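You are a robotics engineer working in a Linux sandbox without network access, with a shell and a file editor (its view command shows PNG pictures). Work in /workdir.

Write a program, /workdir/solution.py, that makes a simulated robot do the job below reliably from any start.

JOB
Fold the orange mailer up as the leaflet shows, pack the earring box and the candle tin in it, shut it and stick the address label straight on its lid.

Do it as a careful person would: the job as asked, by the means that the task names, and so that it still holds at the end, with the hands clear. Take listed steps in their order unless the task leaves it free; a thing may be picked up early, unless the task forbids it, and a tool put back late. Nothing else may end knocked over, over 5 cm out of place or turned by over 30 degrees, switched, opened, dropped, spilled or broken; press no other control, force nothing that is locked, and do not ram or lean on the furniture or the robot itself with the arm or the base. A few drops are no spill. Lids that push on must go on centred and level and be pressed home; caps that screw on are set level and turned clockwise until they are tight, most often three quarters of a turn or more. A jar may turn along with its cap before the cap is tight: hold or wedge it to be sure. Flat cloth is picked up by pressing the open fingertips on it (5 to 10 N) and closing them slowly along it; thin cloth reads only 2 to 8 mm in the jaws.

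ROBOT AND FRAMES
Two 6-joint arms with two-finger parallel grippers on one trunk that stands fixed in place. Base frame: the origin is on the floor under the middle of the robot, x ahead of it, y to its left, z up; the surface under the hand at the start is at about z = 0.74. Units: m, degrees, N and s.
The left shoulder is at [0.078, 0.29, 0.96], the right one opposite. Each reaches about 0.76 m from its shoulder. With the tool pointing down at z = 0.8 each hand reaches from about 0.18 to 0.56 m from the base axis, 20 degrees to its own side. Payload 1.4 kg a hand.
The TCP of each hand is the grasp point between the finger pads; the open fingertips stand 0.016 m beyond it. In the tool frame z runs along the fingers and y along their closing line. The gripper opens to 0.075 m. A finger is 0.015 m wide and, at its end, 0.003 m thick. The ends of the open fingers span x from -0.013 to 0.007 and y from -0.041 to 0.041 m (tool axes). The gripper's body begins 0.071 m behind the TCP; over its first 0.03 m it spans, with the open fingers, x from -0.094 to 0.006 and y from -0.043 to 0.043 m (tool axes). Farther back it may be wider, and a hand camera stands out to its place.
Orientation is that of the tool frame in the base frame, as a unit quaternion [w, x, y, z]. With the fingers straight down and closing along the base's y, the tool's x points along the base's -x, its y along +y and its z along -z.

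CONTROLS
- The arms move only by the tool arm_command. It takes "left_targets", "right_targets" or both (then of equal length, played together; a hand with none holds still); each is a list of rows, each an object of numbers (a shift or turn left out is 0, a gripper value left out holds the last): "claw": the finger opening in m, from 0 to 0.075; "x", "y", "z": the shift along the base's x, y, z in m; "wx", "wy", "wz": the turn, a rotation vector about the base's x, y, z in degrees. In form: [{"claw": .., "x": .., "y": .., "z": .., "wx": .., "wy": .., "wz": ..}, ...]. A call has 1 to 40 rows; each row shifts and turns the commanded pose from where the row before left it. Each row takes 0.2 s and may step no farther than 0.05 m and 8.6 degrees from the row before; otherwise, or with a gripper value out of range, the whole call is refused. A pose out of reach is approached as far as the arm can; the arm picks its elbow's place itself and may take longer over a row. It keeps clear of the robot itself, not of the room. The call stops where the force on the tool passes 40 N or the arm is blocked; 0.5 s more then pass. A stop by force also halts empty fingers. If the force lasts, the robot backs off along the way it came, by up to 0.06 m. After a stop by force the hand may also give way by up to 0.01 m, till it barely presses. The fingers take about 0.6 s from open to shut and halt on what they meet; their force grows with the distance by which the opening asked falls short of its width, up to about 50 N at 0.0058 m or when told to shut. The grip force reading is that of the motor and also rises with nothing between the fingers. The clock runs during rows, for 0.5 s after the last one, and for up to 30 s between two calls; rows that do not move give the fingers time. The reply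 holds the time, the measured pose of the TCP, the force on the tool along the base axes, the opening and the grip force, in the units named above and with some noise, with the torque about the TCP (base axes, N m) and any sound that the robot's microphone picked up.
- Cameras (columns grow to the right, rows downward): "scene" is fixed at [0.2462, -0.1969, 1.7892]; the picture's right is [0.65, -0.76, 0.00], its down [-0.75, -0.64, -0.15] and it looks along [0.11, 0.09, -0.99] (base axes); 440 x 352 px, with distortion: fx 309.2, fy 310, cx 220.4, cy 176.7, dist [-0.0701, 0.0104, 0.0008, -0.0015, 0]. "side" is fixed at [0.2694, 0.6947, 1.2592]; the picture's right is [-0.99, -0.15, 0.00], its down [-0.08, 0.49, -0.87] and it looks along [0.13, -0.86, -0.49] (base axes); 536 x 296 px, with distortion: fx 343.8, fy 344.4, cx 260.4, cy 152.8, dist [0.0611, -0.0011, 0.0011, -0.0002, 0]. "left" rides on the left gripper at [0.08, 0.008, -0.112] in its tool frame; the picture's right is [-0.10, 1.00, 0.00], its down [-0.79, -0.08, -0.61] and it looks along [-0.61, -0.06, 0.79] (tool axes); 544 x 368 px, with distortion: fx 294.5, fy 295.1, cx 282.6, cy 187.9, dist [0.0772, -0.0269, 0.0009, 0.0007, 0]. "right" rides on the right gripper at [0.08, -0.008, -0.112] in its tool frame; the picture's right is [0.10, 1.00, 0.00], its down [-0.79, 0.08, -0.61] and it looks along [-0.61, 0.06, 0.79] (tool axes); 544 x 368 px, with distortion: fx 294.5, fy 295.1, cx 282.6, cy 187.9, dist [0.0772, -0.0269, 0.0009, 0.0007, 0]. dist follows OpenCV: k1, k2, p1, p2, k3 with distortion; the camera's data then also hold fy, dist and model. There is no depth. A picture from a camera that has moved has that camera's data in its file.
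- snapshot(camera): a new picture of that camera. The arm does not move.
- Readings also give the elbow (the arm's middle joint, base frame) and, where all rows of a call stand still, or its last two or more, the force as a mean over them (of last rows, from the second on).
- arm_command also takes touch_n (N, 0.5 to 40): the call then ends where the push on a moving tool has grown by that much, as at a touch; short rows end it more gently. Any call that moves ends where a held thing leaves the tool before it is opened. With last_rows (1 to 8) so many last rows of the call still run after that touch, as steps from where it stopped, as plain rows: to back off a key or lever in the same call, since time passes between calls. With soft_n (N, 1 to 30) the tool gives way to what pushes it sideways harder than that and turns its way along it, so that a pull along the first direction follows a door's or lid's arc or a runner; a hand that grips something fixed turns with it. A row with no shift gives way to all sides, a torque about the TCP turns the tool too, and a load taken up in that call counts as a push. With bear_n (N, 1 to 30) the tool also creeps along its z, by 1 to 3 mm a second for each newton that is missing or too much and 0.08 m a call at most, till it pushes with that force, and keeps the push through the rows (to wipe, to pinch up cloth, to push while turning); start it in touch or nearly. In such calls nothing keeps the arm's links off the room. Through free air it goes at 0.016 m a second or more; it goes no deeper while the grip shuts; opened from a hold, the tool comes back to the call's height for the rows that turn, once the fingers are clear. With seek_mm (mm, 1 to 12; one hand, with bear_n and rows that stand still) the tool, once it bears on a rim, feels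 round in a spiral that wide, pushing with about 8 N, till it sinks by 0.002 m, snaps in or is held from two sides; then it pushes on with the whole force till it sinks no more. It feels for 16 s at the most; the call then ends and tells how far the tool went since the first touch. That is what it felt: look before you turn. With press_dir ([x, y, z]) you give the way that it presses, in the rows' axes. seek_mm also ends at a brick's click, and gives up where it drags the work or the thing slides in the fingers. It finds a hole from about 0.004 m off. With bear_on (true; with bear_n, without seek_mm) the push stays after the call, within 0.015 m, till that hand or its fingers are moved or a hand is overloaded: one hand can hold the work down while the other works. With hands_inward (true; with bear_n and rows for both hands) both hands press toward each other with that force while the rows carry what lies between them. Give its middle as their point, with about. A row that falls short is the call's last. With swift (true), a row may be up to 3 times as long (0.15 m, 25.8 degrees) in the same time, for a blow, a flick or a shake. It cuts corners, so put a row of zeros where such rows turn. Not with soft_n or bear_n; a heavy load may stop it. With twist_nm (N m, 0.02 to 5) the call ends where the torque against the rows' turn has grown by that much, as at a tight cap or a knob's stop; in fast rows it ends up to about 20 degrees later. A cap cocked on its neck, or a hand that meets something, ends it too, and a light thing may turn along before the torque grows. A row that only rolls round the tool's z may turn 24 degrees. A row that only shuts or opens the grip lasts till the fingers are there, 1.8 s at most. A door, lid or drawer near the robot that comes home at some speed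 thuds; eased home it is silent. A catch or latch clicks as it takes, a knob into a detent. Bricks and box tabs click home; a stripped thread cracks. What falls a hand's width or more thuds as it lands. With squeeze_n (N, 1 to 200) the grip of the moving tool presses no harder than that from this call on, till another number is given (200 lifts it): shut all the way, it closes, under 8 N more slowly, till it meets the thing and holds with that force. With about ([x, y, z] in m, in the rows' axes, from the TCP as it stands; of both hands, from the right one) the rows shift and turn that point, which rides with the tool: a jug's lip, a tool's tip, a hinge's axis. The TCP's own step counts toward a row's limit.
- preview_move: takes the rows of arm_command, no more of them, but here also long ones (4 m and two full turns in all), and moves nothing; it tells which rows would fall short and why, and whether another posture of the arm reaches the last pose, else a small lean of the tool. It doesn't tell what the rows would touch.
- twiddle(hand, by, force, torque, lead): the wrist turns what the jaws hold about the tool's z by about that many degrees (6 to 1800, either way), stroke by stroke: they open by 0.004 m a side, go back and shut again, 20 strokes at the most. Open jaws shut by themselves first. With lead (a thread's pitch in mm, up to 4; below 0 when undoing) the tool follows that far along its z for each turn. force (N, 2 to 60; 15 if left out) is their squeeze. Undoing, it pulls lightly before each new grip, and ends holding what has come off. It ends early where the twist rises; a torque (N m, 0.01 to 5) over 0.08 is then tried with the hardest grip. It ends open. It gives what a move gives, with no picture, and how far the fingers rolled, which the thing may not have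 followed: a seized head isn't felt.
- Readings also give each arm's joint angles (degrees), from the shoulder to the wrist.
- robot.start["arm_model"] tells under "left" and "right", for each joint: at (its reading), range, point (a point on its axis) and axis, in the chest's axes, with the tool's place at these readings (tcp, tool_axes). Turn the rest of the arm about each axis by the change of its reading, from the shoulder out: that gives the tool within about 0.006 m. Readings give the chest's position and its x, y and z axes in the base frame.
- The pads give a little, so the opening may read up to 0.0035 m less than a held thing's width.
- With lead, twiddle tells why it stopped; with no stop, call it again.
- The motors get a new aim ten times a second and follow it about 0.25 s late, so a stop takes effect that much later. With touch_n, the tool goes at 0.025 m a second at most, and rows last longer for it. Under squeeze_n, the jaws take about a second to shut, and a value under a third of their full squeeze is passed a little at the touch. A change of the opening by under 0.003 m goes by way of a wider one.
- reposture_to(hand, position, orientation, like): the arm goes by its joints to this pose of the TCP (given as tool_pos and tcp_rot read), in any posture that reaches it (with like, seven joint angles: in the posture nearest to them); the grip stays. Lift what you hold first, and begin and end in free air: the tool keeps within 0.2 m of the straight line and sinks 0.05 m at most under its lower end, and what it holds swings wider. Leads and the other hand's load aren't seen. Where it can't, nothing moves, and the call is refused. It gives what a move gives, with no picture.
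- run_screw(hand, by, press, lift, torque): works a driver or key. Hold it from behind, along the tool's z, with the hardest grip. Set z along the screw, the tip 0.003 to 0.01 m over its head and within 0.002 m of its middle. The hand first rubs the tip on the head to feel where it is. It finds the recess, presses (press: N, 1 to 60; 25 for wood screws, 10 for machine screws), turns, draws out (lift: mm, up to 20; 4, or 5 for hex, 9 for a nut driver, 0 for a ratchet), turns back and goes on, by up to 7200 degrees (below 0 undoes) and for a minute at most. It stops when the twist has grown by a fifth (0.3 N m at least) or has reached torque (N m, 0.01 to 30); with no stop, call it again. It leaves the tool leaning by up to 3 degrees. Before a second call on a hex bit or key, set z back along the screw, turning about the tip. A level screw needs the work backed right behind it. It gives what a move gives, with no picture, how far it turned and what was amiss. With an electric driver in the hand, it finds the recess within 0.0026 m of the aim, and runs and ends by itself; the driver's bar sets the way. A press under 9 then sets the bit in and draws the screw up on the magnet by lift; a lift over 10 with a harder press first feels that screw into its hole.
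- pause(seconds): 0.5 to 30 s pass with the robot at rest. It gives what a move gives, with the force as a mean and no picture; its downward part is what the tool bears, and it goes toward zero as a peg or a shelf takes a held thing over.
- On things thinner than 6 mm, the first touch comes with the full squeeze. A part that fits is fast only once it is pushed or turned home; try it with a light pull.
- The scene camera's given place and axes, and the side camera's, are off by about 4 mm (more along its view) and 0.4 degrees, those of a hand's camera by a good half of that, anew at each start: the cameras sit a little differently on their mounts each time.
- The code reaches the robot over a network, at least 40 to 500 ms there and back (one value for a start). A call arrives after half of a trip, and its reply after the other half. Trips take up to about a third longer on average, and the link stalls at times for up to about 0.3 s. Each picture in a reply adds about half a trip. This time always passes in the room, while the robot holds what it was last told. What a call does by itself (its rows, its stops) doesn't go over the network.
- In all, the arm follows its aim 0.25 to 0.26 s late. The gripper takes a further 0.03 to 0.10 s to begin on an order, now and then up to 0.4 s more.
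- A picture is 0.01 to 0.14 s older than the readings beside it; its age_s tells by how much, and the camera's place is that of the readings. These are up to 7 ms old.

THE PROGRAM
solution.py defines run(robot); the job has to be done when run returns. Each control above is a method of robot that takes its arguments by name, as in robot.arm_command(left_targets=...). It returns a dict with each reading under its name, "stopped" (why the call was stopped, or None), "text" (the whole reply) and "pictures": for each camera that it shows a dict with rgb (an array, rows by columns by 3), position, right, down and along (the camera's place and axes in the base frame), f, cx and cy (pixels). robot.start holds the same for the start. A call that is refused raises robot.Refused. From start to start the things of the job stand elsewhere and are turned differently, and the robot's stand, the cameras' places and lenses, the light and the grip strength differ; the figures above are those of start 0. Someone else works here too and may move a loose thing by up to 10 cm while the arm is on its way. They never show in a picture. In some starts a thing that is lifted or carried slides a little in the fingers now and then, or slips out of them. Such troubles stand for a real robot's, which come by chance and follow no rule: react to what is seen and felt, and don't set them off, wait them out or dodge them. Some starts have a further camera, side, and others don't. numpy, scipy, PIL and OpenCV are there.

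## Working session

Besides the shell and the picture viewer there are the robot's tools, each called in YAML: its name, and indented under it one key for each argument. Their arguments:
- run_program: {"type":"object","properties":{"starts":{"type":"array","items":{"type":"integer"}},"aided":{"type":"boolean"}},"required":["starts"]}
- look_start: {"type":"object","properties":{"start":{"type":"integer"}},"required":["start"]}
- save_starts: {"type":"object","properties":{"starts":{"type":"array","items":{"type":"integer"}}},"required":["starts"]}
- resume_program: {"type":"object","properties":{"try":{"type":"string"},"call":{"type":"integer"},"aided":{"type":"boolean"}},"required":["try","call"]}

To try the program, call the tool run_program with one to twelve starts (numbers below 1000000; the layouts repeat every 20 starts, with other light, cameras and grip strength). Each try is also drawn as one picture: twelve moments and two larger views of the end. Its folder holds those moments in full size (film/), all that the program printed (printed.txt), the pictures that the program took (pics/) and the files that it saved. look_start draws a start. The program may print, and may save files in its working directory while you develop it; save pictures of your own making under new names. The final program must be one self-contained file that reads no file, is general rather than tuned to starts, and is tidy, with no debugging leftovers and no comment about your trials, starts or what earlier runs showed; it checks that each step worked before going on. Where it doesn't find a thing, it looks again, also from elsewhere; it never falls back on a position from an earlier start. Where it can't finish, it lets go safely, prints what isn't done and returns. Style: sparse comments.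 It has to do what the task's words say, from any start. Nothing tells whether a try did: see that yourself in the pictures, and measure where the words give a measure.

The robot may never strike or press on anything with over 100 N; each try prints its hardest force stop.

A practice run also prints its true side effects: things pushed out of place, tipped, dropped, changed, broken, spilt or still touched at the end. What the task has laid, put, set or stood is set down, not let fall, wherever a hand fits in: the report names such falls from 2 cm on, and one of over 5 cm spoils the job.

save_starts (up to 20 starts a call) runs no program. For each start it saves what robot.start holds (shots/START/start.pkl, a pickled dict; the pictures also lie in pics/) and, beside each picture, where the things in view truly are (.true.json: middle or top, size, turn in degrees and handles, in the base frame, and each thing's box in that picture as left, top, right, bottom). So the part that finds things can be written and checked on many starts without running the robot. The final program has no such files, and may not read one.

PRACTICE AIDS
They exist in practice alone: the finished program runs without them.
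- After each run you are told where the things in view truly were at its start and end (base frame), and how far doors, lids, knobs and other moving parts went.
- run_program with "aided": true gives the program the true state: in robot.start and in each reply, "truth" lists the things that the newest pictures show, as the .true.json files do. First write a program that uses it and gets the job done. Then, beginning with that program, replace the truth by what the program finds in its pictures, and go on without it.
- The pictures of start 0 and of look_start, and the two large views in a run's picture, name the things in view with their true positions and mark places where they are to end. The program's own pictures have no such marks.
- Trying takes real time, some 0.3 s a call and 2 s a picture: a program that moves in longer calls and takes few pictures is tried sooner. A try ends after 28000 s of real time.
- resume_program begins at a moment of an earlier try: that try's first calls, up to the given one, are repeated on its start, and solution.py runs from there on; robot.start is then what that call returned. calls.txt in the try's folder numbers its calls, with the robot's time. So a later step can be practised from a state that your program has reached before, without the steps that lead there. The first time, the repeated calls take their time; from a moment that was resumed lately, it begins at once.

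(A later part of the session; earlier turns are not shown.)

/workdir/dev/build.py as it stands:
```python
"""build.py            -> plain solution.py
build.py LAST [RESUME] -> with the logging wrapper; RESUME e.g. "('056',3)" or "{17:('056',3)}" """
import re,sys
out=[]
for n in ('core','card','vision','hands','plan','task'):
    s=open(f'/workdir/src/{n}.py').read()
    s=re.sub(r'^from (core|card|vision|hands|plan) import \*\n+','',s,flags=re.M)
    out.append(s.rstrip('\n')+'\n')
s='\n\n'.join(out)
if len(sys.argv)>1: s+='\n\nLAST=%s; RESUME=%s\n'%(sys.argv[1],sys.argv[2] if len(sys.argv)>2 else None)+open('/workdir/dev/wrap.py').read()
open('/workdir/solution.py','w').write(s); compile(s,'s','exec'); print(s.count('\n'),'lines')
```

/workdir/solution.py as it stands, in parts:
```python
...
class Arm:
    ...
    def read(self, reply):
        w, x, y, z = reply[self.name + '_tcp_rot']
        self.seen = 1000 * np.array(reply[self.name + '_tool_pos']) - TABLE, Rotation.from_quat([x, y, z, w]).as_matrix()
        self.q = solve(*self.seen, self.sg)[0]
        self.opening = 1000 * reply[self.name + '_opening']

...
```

```bash
cd /workdir && cat src/task.py
```

```text
from plan import *

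# ---------------------------------------------------------------- the job

SIDEWAYS, FACING = ((1, 0), (-1, 180)), -90
LABEL_X = 12
ASIDE = Way((215, -5, 52), tilt(0, 0, 40), 2, 1)


def flat(dip, camera, skew):
    """Jaws in a plane that dips toward +y, the camera to the left (+1) or right, the fingers skewed within the plane."""
    x = np.array([-camera, 0, 0.0])
    return rx(-dip) @ rz(skew) @ np.c_[x, np.cross(EYE[1], x), EYE[1]]


class Job(Planner):

    # ------------------------------------------------ back and front walls

    def press_down(self, pin, force):
        self.do(other=[pin.but(speed=30), pin.but(force=force, speed=60)])

    def lift_base(self):
        """Tips the base up about the back crease while the other hand holds the back wall down."""
        def arc(angle, radius, roll, claw, along=0, across=0, speed=150):
            y, z = polar(radius, angle)
            force = polar(along, -angle) + polar(across * min(1, angle / 15), 90 - angle)
            return Way((30, 51.5 - y, z), tilt(-90, 0, roll), claw, -1, (0, *force), speed)

        pin, edge = Way((-20, 98, 3), tilt(-90, 0, -48), 2), arc(0, 172, 6, 72)
        under = arc(2, 178, 33, 62)
        lying = self.state['back'] < 5
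        self.go(edge.by(z=50) if lying else under.by(z=70), pin.by(z=45))
        self.confirm()
        self.do([edge.by(z=9) if lying else under.by(z=20)], [pin.by(z=10)], settle=True)
        self.confirm()
        self.press_down(pin, (0, -4, -27))
        if lying:
            # the fingertip carries the edge up by friction, far enough to leave a gap under it
            self.do([edge.but(speed=30), edge.but(force=(0, 0, -3), speed=30), edge.by(y=13, force=(0, 0, -3), speed=40),
                     edge.by(y=13, force=(0, 4, -3), speed=60)])
            self.do([arc(0.5, 159, 6, 72, 5, 2.5, 40)] + [arc(a, 159, 6 - a / 6, 72, 12, 2.5, 60) for a in (2, 5, 10, 15, 20, 28, 36)])
            self.do([arc(33, 159, 3, 72), arc(28, 188, 6, 72), arc(11, 188, 33, 62)])
        self.do([under.but(speed=100), arc(4, 138, 33, 62, 4, 2, 60)])
        self.do([arc(a, 139, 33, 48, np.interp(a, (15, 60), (3, 0)), 2.7, 100) for a in range(15, 110, 13)],
                [pin.but(force=(0, -2, -18))])
        self.expect(back=106)
        self.do([arc(a, 139, 33, 48) for a in (90, 75, 60, 44)] + [arc(44, 139, 33, 48).back(65)])
        self.do(other=[pin.but(speed=100), pin.by(y=40, z=55)])
        self.expect(back=50)

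    def crease_back(self):
        """Bends the back crease as far as it goes and keeps it there, so that it stays nearly square."""
        def arc(angle, push=0, speed=150):
            y, z = polar(135, angle)
            return Way((20, 51.5 - y, z + 5), tilt(-90, 0, 40), 2, 0, (0, *polar(push, 90 - angle)), speed)

        pin, start = Way((0, 245, 3), tilt(-90, 0, -25), 2), self.state['back']
        self.go(arc(start - 16).back(70), pin.by(z=45))
        self.confirm()
        self.do([arc(start - 16)], [pin.by(z=10)])
        self.confirm()
        self.press_down(pin, (0, 0, -15))
        self.do([arc(a, 2) for a in np.linspace(start, 142, 6)] + [arc(150, 2.5, 80)])
        self.wait(30)
        self.do([arc(a, 0, 200) for a in np.linspace(140, 64, 6)] + [arc(64).back(70)])
        self.do(other=[pin.but(speed=100), pin.by(y=15, z=60)])
        self.expect(back=82)

    def fold_front(self):
        """Pinches the raised front wall and rolls it over while laying the base back on the table."""
        def grip(tip, bend, claw=0, depth=16, force=(0, 0), speed=70):
            R, t = fold({'front': bend}, *tipped(tip))['front']
            return Way(R @ (32, -51.5 - depth, 1.5) + t, R @ rz(-18) @ tilt(-90, 0, 90), claw, 0, (0, *force), speed)

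        start = self.state['back'] * self.state['on_back'], self.state['front']
        self.go(grip(*start, 40, 85))
        self.confirm()
        self.do([grip(*start, 40, speed=80)], settle=True)
        self.do([grip(*start)], hold=3)
        self.pinched(self.roles()[0], 'front wall')
        self.expect(on_back=False, back=66, front=60)
        self.do([grip(a, b, force=polar(3.6 * (a < 60), -90 - a) + polar(4 * (20 < a < 60), -a))
                 for a, b in ((70, 2), (55, 7), (35, 33), (15, 73)) if a < start[0]] + [grip(0, 106, force=(0, -6.6))])
        self.wait(5)
        self.do([grip(0, 70, force=(0, -1), speed=100)])
        self.do([grip(0, 70, 50)], hold=3)
        self.do([grip(0, 70, 50, 95, speed=120)])

    # ------------------------------------------------ ears and side walls

    def hold_front(self, pitch=24):
        hold, over = self.take_front(-1, pitch)
        self.do(other=[hold.but(force=(0, 0, -14))])
        self.confirm(self.roles()[0])
        return hold, over

    def fold_ears(self):
        """Pushes one side's two ears well past square, so that they spring back to it."""
        def back(e, push=0):
            x, y = polar(35, -e) + polar(7, 90 - e)
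            R = lean(*[np.interp(e, (-15, 45, 90, 125, 155), v)
                       for v in ((0, -20, -40, -55, -60), (42, 42, 35, 30, 25), (0, -15, -20, -25, -30))])
            return Way((80 + x, 51.5 + y, 14), R, 2, 0, (*polar(push, -90 - e), 0), 80)

        def front(e, push=0):
            x, y = polar(35, e) + polar(7, e - 90)
            return Way((80 + x, -51.5 + y, 14), lean(-60, 30, np.interp(e, (0, 90, 155), (-15, -5, 0))), 2, 0,
                       (*polar(push, 90 + e), 0), 80)

        hold, sweep = self.hold_front(), (10, 45, 70, 90, 110, 125, 140, 155)
        self.go(back(-15).but(tip=(152, 80, 34)))
        self.do([back(-15).but(tip=(135, 74, 16), speed=100), back(-15)], settle=True)
        self.do([back(e, 3.2) for e in sweep])
        self.wait(3)
        self.do([back(120), back(80), back(55), back(55).but(tip=(140, 0, 37), speed=150)]
                + [front(-15).but(tip=tip, speed=150) for tip in ((155, -75, 37), (125, -75, 16))] + [front(-15)])
        self.do([front(e, 3.2) for e in sweep])
        self.wait(3)
        self.do([front(120), front(80), front(55), front(55).but(tip=(145, -15, 37), speed=150), front(55).but(tip=(160, -15, 70), speed=150)])
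        self.expect(back_ear_=88, front_ear_=90, back=min(self.state['back'], 66))
        self.leave_front(*hold)

    def inner_way(self, wall, curl, force, claw, pitch=50, roll=15, y=34, speed=60):
        """A fingertip pushing on the side flap's inner wall."""
        R, t = fold({'outer+': wall, 'top+': curl / 2, 'inner+': curl / 2})['inner+']
        return Way(R @ (188, y, -1.5) + t + (0, 0, 2), tilt(0, pitch, roll), claw, 1, force * R[:, 2], speed)

    def bend_side(self, hold):
        """Raises the front of the mailer to get a finger under the side flap, and gives the flap a first bend."""
        def chord(angle, length, along, across):
            (x, z), (fx, fz) = polar(length, angle), polar(-along, angle) + polar(across, angle + 90)
            return Way((83.2 + x, -30, z - 10), tilt(0, 0, 24), 2, 1, (fx, 0, fz), 50)

        edge, push = Way((216, -30, 5), tilt(0, 0, 24), 2, 1, speed=60), self.inner_way
        self.go(edge.by(z=28))
        self.do([edge.by(z=9), edge], [hold.but(speed=100), hold.by(z=27)])
        self.do([edge.by(x=-12, z=-1, force=(-3, 0, 0), speed=50)])
        self.do([chord(10, 120, 4, 1), chord(14, 119, 4.5, 1.5)], [hold, hold.but(force=(0, 0, -14))])
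        self.do([chord(25, 118, 4, 2), chord(38, 117, 3, 2.4), push(50, 20, 2.5, 2, 15, 22, -20), push(70, 20, 2.5, 2, 30, 15, -5)])
        self.do([push(50, 10, 0, 2, 15, 22, -5, 150), push(25, 0, 0, 2, 0, 30, -5, 150), ASIDE])
        self.expect(outer_=38, top_=3, inner_=3)

    def right_back(self):
        """Pushes the back wall upright, or else its ear would prop the side wall's top."""
        lid = ASIDE.but(finger=0)
        self.do([lid.but(tip=tip) for tip in ((205, 90, 82), (160, 125, 92))]
                + [lid.but(tip=tip, speed=100) for tip in ((108, 118, 92), (108, 75, 102))]
                + [lid.but(tip=(108, 56, 102), force=(0, -1, 0), speed=60)])
        self.wait(2)
        self.do([lid.but(tip=(108, 80, 102), speed=60), lid.but(tip=(165, 85, 97)), lid.but(tip=(215, 70, 72)), ASIDE])
        self.expect(back=81)

    def roll_side(self):
        """Rolls a side flap over the ears and presses its tab into the slot."""
        def prop(wall, force, pitch, roll, speed=60):
            x, z = polar(42, wall) + polar(2, wall - 90)
            fx, fz = polar(force, wall + 90)
            return Way((83.2 + x, 34, z), tilt(0, pitch, roll), 66, -1, (fx, 0, fz), speed)

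        def astride(x, z, roll, claw, force=0, speed=50):
            return Way((x, 37, z), tilt(0, 52, roll), claw, 0, (0, 0, -force), speed)

        hold, push = self.hold_front(), self.inner_way
        before = self.state
        if self.angle('outer_') < 15 and self.angle('top_') + self.angle('inner_') < 50:
            self.bend_side(hold[0])
        else:
            self.go(ASIDE)
        if self.state['back'] < 86:
            self.right_back()
        self.look(self.roles()[0], before=before, loose=('outer_', 'top_', 'inner_'))
        if self.angle('outer_') < 15:
            raise Trouble('the side flap has not come up')
        if self.angle('top_') + self.angle('inner_') > 50:
            self.do([prop(35, 0, 30, 48, 150).by(x=50), prop(35, 0, 30, 48), prop(60, 2, 36, 44), prop(90, 3.5, 45, 36)])
        else:
            self.do([push(25, 0, 0, 2, 35, 30, speed=150), push(50, 10, 1, 2, 42, 22, speed=100), push(70, 20, 2.5, 20),
                     push(80, 22, 3, 40), push(90, 26, 3.5, 56), push(90, 65, 4, 56), push(90, 95, 4, 56)])
        self.text = ''
        self.do([push(90, 115, 3, 56), astride(43, 32, 10, 50).but(finger=1, force=(0, 0, -3))])
        self.do([astride(62, 31, 6, 38, 1.5), astride(68, 30, 4, 27), astride(77, 27, 1, 15)])
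        # the gripper's body presses the wall's top while the jaws bring the tab over its slot
        press = partial(astride, 79, 14, 0, speed=40)
        self.do([press(15, 4)], contact=HEEL)
        for claw, force in ((9, 3), (8.4, 1), (7.8, 0), (7, -2), (6.3, -3), (5.5, -4)):
            self.do([press(claw, force)], hold=2, contact=HEEL)
            self.do([press(claw, 22)], hold=2, contact=HEEL, firm=True)
            self.do([press(13, 22)], hold=2, contact=HEEL, firm=True)
            if self.clicked():
                break
        self.do([press(13).by(z=3), press(32).by(z=3)], hold=1, contact=HEEL)
        self.do([Way((80, -20, 85), tilt(0, 35), 32, speed=120)])
        self.expect(outer_=90, top_=88, inner_=92, back=87)
        self.leave_front(*hold)
        self.clicked()

    def clicked(self):
        """Whether the side wall's tab has been heard to go home."""
        if self.tape is None and 'click' in self.text:
            self.locked.add(self.s)
        return self.tape is not None or self.s in self.locked

    def seat_side(self):
        """Presses a rolled wall's top, which drives its tab home."""
        top = Way((78, -8, 60), lean(-52, -3, -22), 2)
        self.park(self.roles()[1])
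        self.go(top.by(z=40))
        self.confirm()
        self.do([top.by(z=10, speed=80)], settle=True)
        self.text = ''
        self.do([top.but(speed=25), top.but(force=(0, 0, -22), speed=40)], hold=2)
        self.do([top.by(z=2, speed=80), top.by(6, -10, 40)])
        self.clicked()
        self.expect(top_=90, inner_=90)

    # ------------------------------------------------ goods

    def lowering(self, x):
        """The left or right hand's way down into the mailer."""
        return Way((x, 1, 8), tilt(0, 27), 56)

    def reach_in(self):
        for x in (-30, 30):
            self.do([self.lowering(x).by(y=-20, z=90), self.lowering(x)])

    def inside(self, pose):
        R, t = place(pose_of(self.state))
        local = (place(pose)[1] - t) @ R
        return local[0] if within(local, 130, 80) else None

    def pack(self, name):
        for _ in range(5):
            try:
                if self.grips_on(name, (25,))[0][0] < 2:
                    self.set_aside(name, np.zeros((0, 3)))
                hand = self.grips_on(name, (25,))[0][1]
                self.arrange([self.reach_in], [(-SIDE[hand], FACING)])
                grip = next(option[1:] for option in self.grips_on(name, (25,)) if option[1] == hand)
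                down = self.lowering(-np.copysign(30, sum(self.packed.values()) - 1)).moved(*place(pose_of(self.state)))
                over = down.but(claw=0).by(*rz(self.state['yaw']) @ (0, -14, 80))
                self.pick(name, *grip)
                self.fly({hand: over}, 12)
                self.play_ways({hand: [down.by(z=60, claw=0, speed=100)]})
                self.put(name, hand, down)
                self.inspect()
                self.seek(name, [self.view(hand)])
            except Trouble as trouble:
                self.recover(trouble)
                self.inspect()
                self.seek(name)
            x = self.inside(self.things[name])
            if x is not None:
                self.packed[name] = x
                del self.things[name]
                return
        raise Trouble(f'the {name} could not be packed')

    # ------------------------------------------------ lid

    def needed(self, way):
        """The force that a crease calls for, read from how far the fingertip lags behind this waypoint."""
        hand, push = self.roles()[0], norm(way.force)
        if self.tape is not None:
            return push
        arm, way = self.arms[hand], self.placed(hand, way)
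        missing = (way.tip - arm.tip()) @ way.force / push / arm.softness(arm.aim, way.force / push)
        return push + 0.7 * (missing + 0.2 * (push + missing))

    def fold_flap(self):
        """One hand holds the lid upright through its flat wing, the other cranks the tuck flap over."""
        def crank(e, push=0):
            R = lean(*[np.interp(e, (-20, 45, 90, 125, 155), v)
                       for v in ((-70, -70, -70, -60, -60), (60, 55, 45, 45, 45), (5, 0, -5, -25, -38))])
            return Way((25, *(polar(43, 90 + e) + polar(5, e) + (53, 162))), R, 2, 0, (0, *polar(push, 180 + e)), 70)

        (hand, holder), hold = self.roles(), Way((-42, 53, 120), tilt(90, -50), 0, speed=60)
        lid = hold.but(tip=(-42, 51.5 + 122 / np.tan(np.radians(self.state['back'] + self.state['lid'] / 2)), 120), claw=40)
        self.go(other=lid.back(105))
        self.confirm()
        self.do(other=[lid.back(30, speed=120), lid], settle=True)
        self.grips[holder] = pose_of(self.state)
        self.do(other=[lid.but(claw=0)], hold=3)
        self.pinched(holder, 'lid')
        self.do(other=[hold])
        self.expect(back=89, lid=0)
        self.confirm(hand)
        self.go(crank(-20).but(tip=(110, 85, 240)))
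        self.do([crank(-16)], settle=True)
        push = 8.5
        for e in (0, 12, 30, 48, 66, 84, 102, 120, 136):
            way = crank(e, push)
            self.do([way], [hold.but(force=way.force * [0, -1, 0], speed=70)])
< truncated lines 294-331 >
...90 + angle) + polar(1.5, angle)
            return Way((0, y, z), rx(roll) @ tilt(90, 30), claw, -1, (0, *force), speed)

        (hand, holder), top = self.roles(), WALL_TOP.mirrored()
        self.go(other=top.by(z=45))
        self.confirm(holder)
        self.do(other=[top.by(z=10, speed=80)], settle=True)
        self.grips[holder] = pose_of(self.state)
        self.press_down(top, (0, 0, -15))
        hinge, start = (51.5, 1.5) + polar(57.8, self.state['back']), self.state['back'] + self.state['lid'] - 90
        corner = vee(start, 10, 36).by(y=11)
        self.go(corner.by(25, 20, 62))
        self.confirm(holder)
        self.do([corner.by(y=2, z=38, speed=100), corner.by(y=1, z=26, speed=80)], settle=True)
        self.do([corner.by(z=1, force=(0, 0, -2), speed=40), corner.by(y=-2, z=-3, force=(0, 0, -5), speed=40)])
        swing = ((0, 16, (-0.5, -7), 0), (12, 20, (0.5, -7.5), 0), (25, 23, (2, -6.5), 0), (40, 26, (2.3, -5), 10),
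                 (52, 26, (2.3, -4.2), 22), (60, 26, (2.3, -3.7), 30), (68, 26, (2, -3.2), 36))
        for way in [vee(a, reach, 26, force, roll) for a, reach, force, roll in swing if a >= min(start, 68)]:
            self.do([way])
            lag = (self.arms[hand].tip(-self.s) - self.placed(hand, way).tip) @ rz(self.state['yaw'])
            if self.tape is None and lag[1] + lag[2] > 36:
                raise Trouble('the lid does not follow the fingers')
        self.expect(lid=165 - self.state['back'], flap=100, **{'wing+': 90, 'wing-': 90})
        self.do([vee(70, 26, 50, (0, -4), 25)], hold=1)
        self.look(holder, before=dict(self.state, flap=70), loose=('lid',))
        if self.state['flap'] < 82:
            raise Trouble('the tuck flap has not gone in')
        self.do(other=[top.but(speed=60), top.by(x=-25, z=35)])
        self.grips = {}
        self.do([vee(80, 26, 56, (0, -5), 5), vee(88, 26, 56, (0, -6), -10), vee(91, 26, 56, (0, -10), -15)])
        self.wait(10)
        self.do([vee(88, 26, 56, roll=-15), vee(88, 26, 56, roll=-15).but(tip=(0, -25, 120))])
        self.expect(lid=178 - self.state['back'], flap=90)

    def square_up(self):
        """Squeezes front and back wall upright, so that the flap binds, and holds the lid down while its crease sets."""
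        press, push = Way((-22, -15, 60), tilt(-90, 35), 2), Way((42, -56, 44), tilt(20, 42), 2)
        self.go(push.by(y=-35, z=22), press.by(x=-15, z=50))
        self.confirm()
        self.do([push.by(y=-18, speed=80)], [press.by(z=24, speed=80)], settle=True)
        self.press_down(press, (0, 0, -16))
        self.do([push.but(speed=25)])
        self.do([push.by(y=2, force=(0, 6.5, 0), speed=30)], [press.by(y=-4, force=(0, -7.5, -16), speed=30)], hold=8)
        self.do([push.by(y=-6, speed=50), push.by(y=-35, z=22)], [press.by(y=-4, force=(0, -1, -14), speed=50)])
        self.wait(30)
        self.do(other=[press.by(y=-4, speed=60), press.by(y=-4, z=45, speed=100)])
        self.expect(front=89, back=90, lid=91, flap=88)

    def lid_gap(self):
        """How far the lid's front stands up over the walls, from the outline that a hand sees from low beside the mailer."""
        (R, t), gaps = place(pose_of(self.state)), []
        for hand in HANDS:
            if self.watch((300, 400), **{hand: (t + (0, 0, 60), R @ (SIDE[hand], 0, -0.3))}):
                view = self.view(hand)
                shut = dict(self.state, lid=181 - self.state['back'])
                axes, origin = place(pose_of(fit([view], shut, dict(x=8, y=8, yaw=4, front=3), (14, 9, 5, 3, 2))[0]))
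                columns = np.array([[(72 * SIDE[hand], y, z) for z in np.arange(56, 100, 0.25)] for y in (-40, 40)])
                front, rear = np.cumprod(view.at(view.vote, view.project(columns @ axes.T + origin), 0) > 0, 1).sum(1) / 4
                print('gap', hand, front, rear, ((view.p - t) @ R).round())
                if rear > 3:
                    gaps.append(max(front - rear, rear - 16))
                if gaps and gaps[-1] < 2:
                    break
        return min(gaps, default=100 * np.sin(np.radians(178 - self.state['back'] - self.state['lid'])))

    # ------------------------------------------------ label

    def label_grips(self):
        """The tool's axes that can take the label off the printer, the flattest first."""
        arm, options = self.arms['right'], []
        for grip in product((40, 48, 56), (-1, 1), range(-32, 33, 8)):
            ways = [Way(tip, flat(*grip), 22).moved(*place(self.things[LABEL])) for tip in ((0, -24, 76), (0, -70, 110))]
            joints, rooms = zip(*[arm.inverse(w.p, w.R, False) for w in ways])
            bodies = [arm.body(q, 22) for q in joints]
            margin = min(2 * min(rooms), *[min(gap(b, TRUNK_BOXES), self.room.gaps(b[0][22:], b[1][22:]).min()) + 6 for b in bodies])
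            options.append((min(margin, 18) - 0.6 * abs(grip[0] - 48) - grip[1] - 0.2 * abs(grip[2]), grip))
        return [grip for _, grip in sorted(options, reverse=True)]

    def take_label(self, jaws):
        """Pinches the end that overhangs the printer's peel bar and draws the label off."""
        def there(*ways):
            return {'right': [way.moved(rz(pose[2]), middle) for way in ways]}

        self.watch((200, 270), right=(place(self.things[LABEL])[1] + (0, 0, LABEL_HEIGHT), (0.15, 0, -1)))
        self.seek(LABEL, [self.view('right')])
        pose, grip = self.things[LABEL], Way((0, -25, 1), flat(*jaws), 22, speed=40)
        middle = np.r_[pose[:2], LABEL_HEIGHT]
        self.fly({'right': there(grip.by(y=-42, z=34))['right'][0]})
        self.play_ways(there(grip.by(y=-26, z=3, speed=80)), settle=True)
        view = self.view('right')
        pose, drop = hug(view, view.rgb[..., 0] / 90, block(56, 76, LABEL_HEIGHT), np.r_[pose, 0])
        print('near', pose - np.r_[self.things[LABEL], 0], drop)
        if drop < 0.4 or abs(pose[3]) > 7:
            raise Moved('the label is not in front of the fingers')
        middle = np.r_[pose[:2], LABEL_HEIGHT]
        middle += pose[3] / 100 * (middle - view.p)
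        self.play_ways(there(grip.by(y=-18), grip), settle=True)
        self.play_ways(there(grip.by(y=2, z=5, claw=13, speed=20)), hold=1)
        self.play_ways(there(grip.by(y=2.5, z=6, claw=0)), hold=4, squeeze_n=6, firm=True)
        self.play_ways(there(*[grip.by(0, y, z, claw=0, speed=speed) for y, z, speed in (
            (2, 6, 2), (-19, 9, 30), (-44, 25, 30), (-46, 60, 60))]), squeeze_n=200)
        view = self.view('right')
        left, drop = hug(view, view.rgb[..., 0] / 90, block(56, 76, LABEL_HEIGHT), pose)
        print('left', left - pose, drop)
        if drop > 0.6 and norm((left - pose)[:2]) < 8:
            raise Trouble('the label is still on the printer')

    def label_way(self, jaws, angle, radius=63, claw=0, speed=30):
        """The jaws on an arc about the place of the label's far end."""
        return Way((LABEL_X, *(polar(radius, 180 - angle) + (40, 60))), flat(*jaws), claw, speed=speed)

    def label_turn(self, jaws):
        """How far the label has turned in the jaws, as the left hand sees it over the lid; None if it is not there."""
        self.go(self.label_way(jaws, jaws[0]).by(x=-22, z=25))
        axes = rz(self.state['yaw']) @ rx(-jaws[0])
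        plane = axes, self.arms['right'].tip() + 25 * axes[:, 1]
        if not self.watch((220, 300), left=(plane[1], (-0.1, -0.3, -1))):
            return 0
        self.confirm('left')
        view = self.view('left')
        pose, drop = max((hug(view, -view.orange / 0.15, block(56, 76, 0), np.array([0, 0, spin]), plane) for spin in range(-32, 33, 16)), key=second)
        print('held', pose, drop)
        return pose[2] + wrap(heading(axes[:, 0]) - self.state['yaw']) if drop > 0.25 else None

    def lay_label(self, jaws):
        """Touches the label's far end to the lid and lays the rest down from there."""
        arc = partial(self.label_way, jaws)
        thumb, dip = Way((LABEL_X - 5, 27, 60), tilt(-100, 38), 2), jaws[0]
        self.go(arc(dip).by(z=30), thumb.by(-85, 0, 55))
        self.confirm()
        self.do([arc(dip).by(z=12, speed=60)], settle=True)
        self.confirm()
        self.arms['right'].load = None
        self.do([arc(dip - 2, speed=20)] + [arc(a, 62 + (a < 20)) for a in np.linspace(dip - 12, 6, 4)])
        self.do(other=[thumb.by(z=15, speed=80), thumb.but(speed=30), thumb.but(force=(0, 0, -6), speed=40)], hold=2)
        self.do([arc(6, claw=12)], hold=3)
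        self.do([arc(6, claw=12, speed=speed).by(*shift) for shift, speed in (((0, -20, -1), 20), ((0, -47, 6), 40), ((40, -57, 55), 100))])
        dabs = [thumb.but(tip=(LABEL_X + x, y, 60)) for x, y in ((0, 0), (0, -28), (-18, -28), (18, -28), (18, 28), (-18, 28))]
        self.do(other=[thumb.by(z=10, speed=80)] + [way for dab in dabs for way in (
            dab.by(z=8, speed=100), dab.but(force=(0, 0, -6), speed=50), dab.by(z=8, speed=80))] + [thumb.by(-45, -15, 50)])

    def stick_label(self):
        jaws, arm, taken, released = self.label_grips()[0], self.arms['right'], False, False
        for _ in range(6):
            try:
                if not taken:
                    self.arrange([partial(self.lay_label, jaws)], [(1, FACING)])
                    self.take_label(jaws)
                taken, arm.load = True, dict(ahead=50, radius=40, width=0)
                spin = self.label_turn(jaws)
                if spin is None and released:
                    arm.load = None
                    break
                square = (*jaws[:2], jaws[2] - spin * (abs(spin) > 6)) if spin else jaws
                self.go(self.label_way(square, jaws[0]).by(z=30))
                self.lay_label(square)
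            except Trouble as trouble:
                self.recover(trouble)
            self.inspect()
            released = taken and not arm.load
            if released and (skew := self.label_skew()) is not None:
                if abs(skew) > 8:
                    raise Trouble('the label lies askew')
                return
        raise Trouble('the label is not seen on the lid')

    def label_skew(self):
        """The label's turn on the lid; None if it is not seen there."""
        R, t = place(pose_of(self.state))
        expected = np.r_[(R @ (LABEL_X, 4, 0) + t)[:2], self.state['yaw']]
        pose, drop = max((hug(view, -view.orange / 0.15, block(56, 76, 60), expected) for view in map(self.view, HANDS)), key=second)
        print('label', ((place(pose)[1] - t) @ R).round(), wrap(pose[2] - expected[2]), drop)
        return wrap(pose[2] - expected[2]) if drop > 0.45 else None

    # ------------------------------------------------ order of work

    def attempt(self, stage, plans, done, then=(), tries=4):
        """Carries out a stage until the pictures show that it has worked."""
        while tries > 0:
            if self.state['on_back'] and plans is not SIDEWAYS:
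                self.raise_front()
            before, tries = None, tries - 1
            try:
                self.arrange([stage, *then], plans)
                before = self.state
                stage()
            except Trouble as trouble:
                self.doubt = before
                self.recover(trouble)
                if isinstance(trouble, Moved):
                    tries += 0.6
                elif before:
                    self.state = posed(self.rehearse(self.s, stage, state=before)[1], pose_of(self.state))
            self.inspect(before)
            if before and done():
                return
        raise Trouble('the mailer has not taken the fold')

    def raise_back(self):
        self.attempt(self.lift_base, SIDEWAYS, lambda: self.state['back'] > 35, (self.crease_back, self.fold_front), 6)

    def set_back(self):
        self.attempt(self.crease_back, SIDEWAYS, lambda: self.state['back'] > 75)

    def raise_front(self):
        self.attempt(self.fold_front, SIDEWAYS, lambda: self.state['front'] > 42 and not self.state['on_back'])

    def turn_ears(self, s):
        self.attempt(self.fold_ears, [(s, FACING)], lambda: min(self.angle('back_ear_'), self.angle('front_ear_')) > 62)

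    def raise_side(self, s):
        self.attempt(self.roll_side, [(s, FACING)], lambda: s in self.locked or self.angle('outer_') > 80)

    def lock_side(self, s):
        for _ in range(3):
            self.attempt(self.seat_side, [(s, FACING)], lambda: True)
            if s in self.locked:
                return
            self.raise_side(s)
        raise Trouble('the side wall has not clicked home')

    def bend_flap(self):
        self.attempt(self.fold_flap, [(1, FACING), (-1, FACING)], lambda: self.state['flap'] > 62)

    def bend_wing(self, s):
        self.attempt(self.fold_wing, [(s, FACING)], lambda: self.angle('wing_') > 89)

    def close(self):
        def then():
            side, self.s = self.s, 1
            self.square_up()
            self.lay_label(self.label_grips()[0])
            self.s = side

        for failures in range(4):
            for s, name in ((1, 'wing+'), (-1, 'wing-')):
                if self.state['lid'] < 25 and (self.state[name] < 88 or failures and self.state[name] < 99):
                    self.bend_wing(s)
            self.attempt(self.shut_lid, [(-1, FACING), (1, FACING)], lambda: True, [then])
            if self.state['back'] + self.state['lid'] > 160:
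                return
        raise Trouble('the lid has not shut')

    def square(self):
        self.attempt(self.square_up, [(1, FACING), (-1, FACING)], lambda: self.lid_gap() < 4)

    def keep_shut(self):
        if self.lid_gap() > 4:
            self.square()

    def chores(self):
        sides = (('right', 1), ('left', -1))
        return [('finding the things', self.survey), ('raising the back wall', self.raise_back),
                ('creasing the back wall', self.set_back), ('the front wall', self.raise_front),
                *[(f'the {name} ears', partial(self.turn_ears, s)) for name, s in sides],
                *[(f'the {name} side wall', partial(self.raise_side, s)) for name, s in sides],
                *[(f'locking the {name} side wall', partial(self.lock_side, s)) for name, s in sides],
                *[(f'packing the {name}', partial(self.pack, name)) for name in GOODS],
                ('the tuck flap', self.bend_flap), *[(f'the {name} lid wing', partial(self.bend_wing, s)) for name, s in sides],
                ('shutting the lid', self.close), ('pressing the lid home', self.square),
                ('the address label', self.stick_label), ('keeping the lid shut', self.keep_shut),
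                ('clearing the hands', partial(self.park, *HANDS))]


def run(robot):
    job = Job(robot)
    chores = job.chores()
    try:
        while chores:
            chores[0][1]()
            del chores[0]
        print('Done.')
    except Trouble as trouble:
        job.recover(trouble)
        print('Not done:', ', '.join(name for name, _ in chores))
```

```bash
cd /workdir && for i in 1 13; do (OMP_NUM_THREADS=1 timeout 300 python dev/mock.py $i $((i+2)) $((i+5)) 2>&1 | tail -8) & done; wait; python dev/build.py 19 && python -c "import ast;ast.parse(open('solution.py').read())" && wc -l solution.py
```

```text
13 front 273 ps30 30 30 s24 25 s28 s30 30 30 30 p30 p15 30 30 s18 18 29  | t 818 calls 336 pics 109 cpu 16 bad 0
15 front 210 s30 30 30 s25 s25 s13 s30 30 30 p30 p30 ps30 30 s30 11 11 25  | t 865 calls 355 pics 117 cpu 18 bad 0
18 front 321 ps30 30 30 s24 24 28 26 30 30 30 p30 p21 29 25 s18 18 29  | t 808 calls 322 pics 101 cpu 13 bad 0
1 front 324 pss30 30 30 s23 s25 s13 s30 30 30 30 p30 ps29 s23 s30 s16 16 17  | t 913 calls 385 pics 130 cpu 20 bad 0
3 front 168 ps30 30 30 s24 24 26 26 30 30 30 p30 p21 29 25 s19 19 30  | t 801 calls 320 pics 101 cpu 14 bad 0
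6 front 207 pps30 30 30 s25 s24 s26 23 30 30 28 p28 ps30 30 s30 s19 19 29  | t 868 calls 365 pics 118 cpu 18 bad 0
2372 lines
2372 solution.py
```

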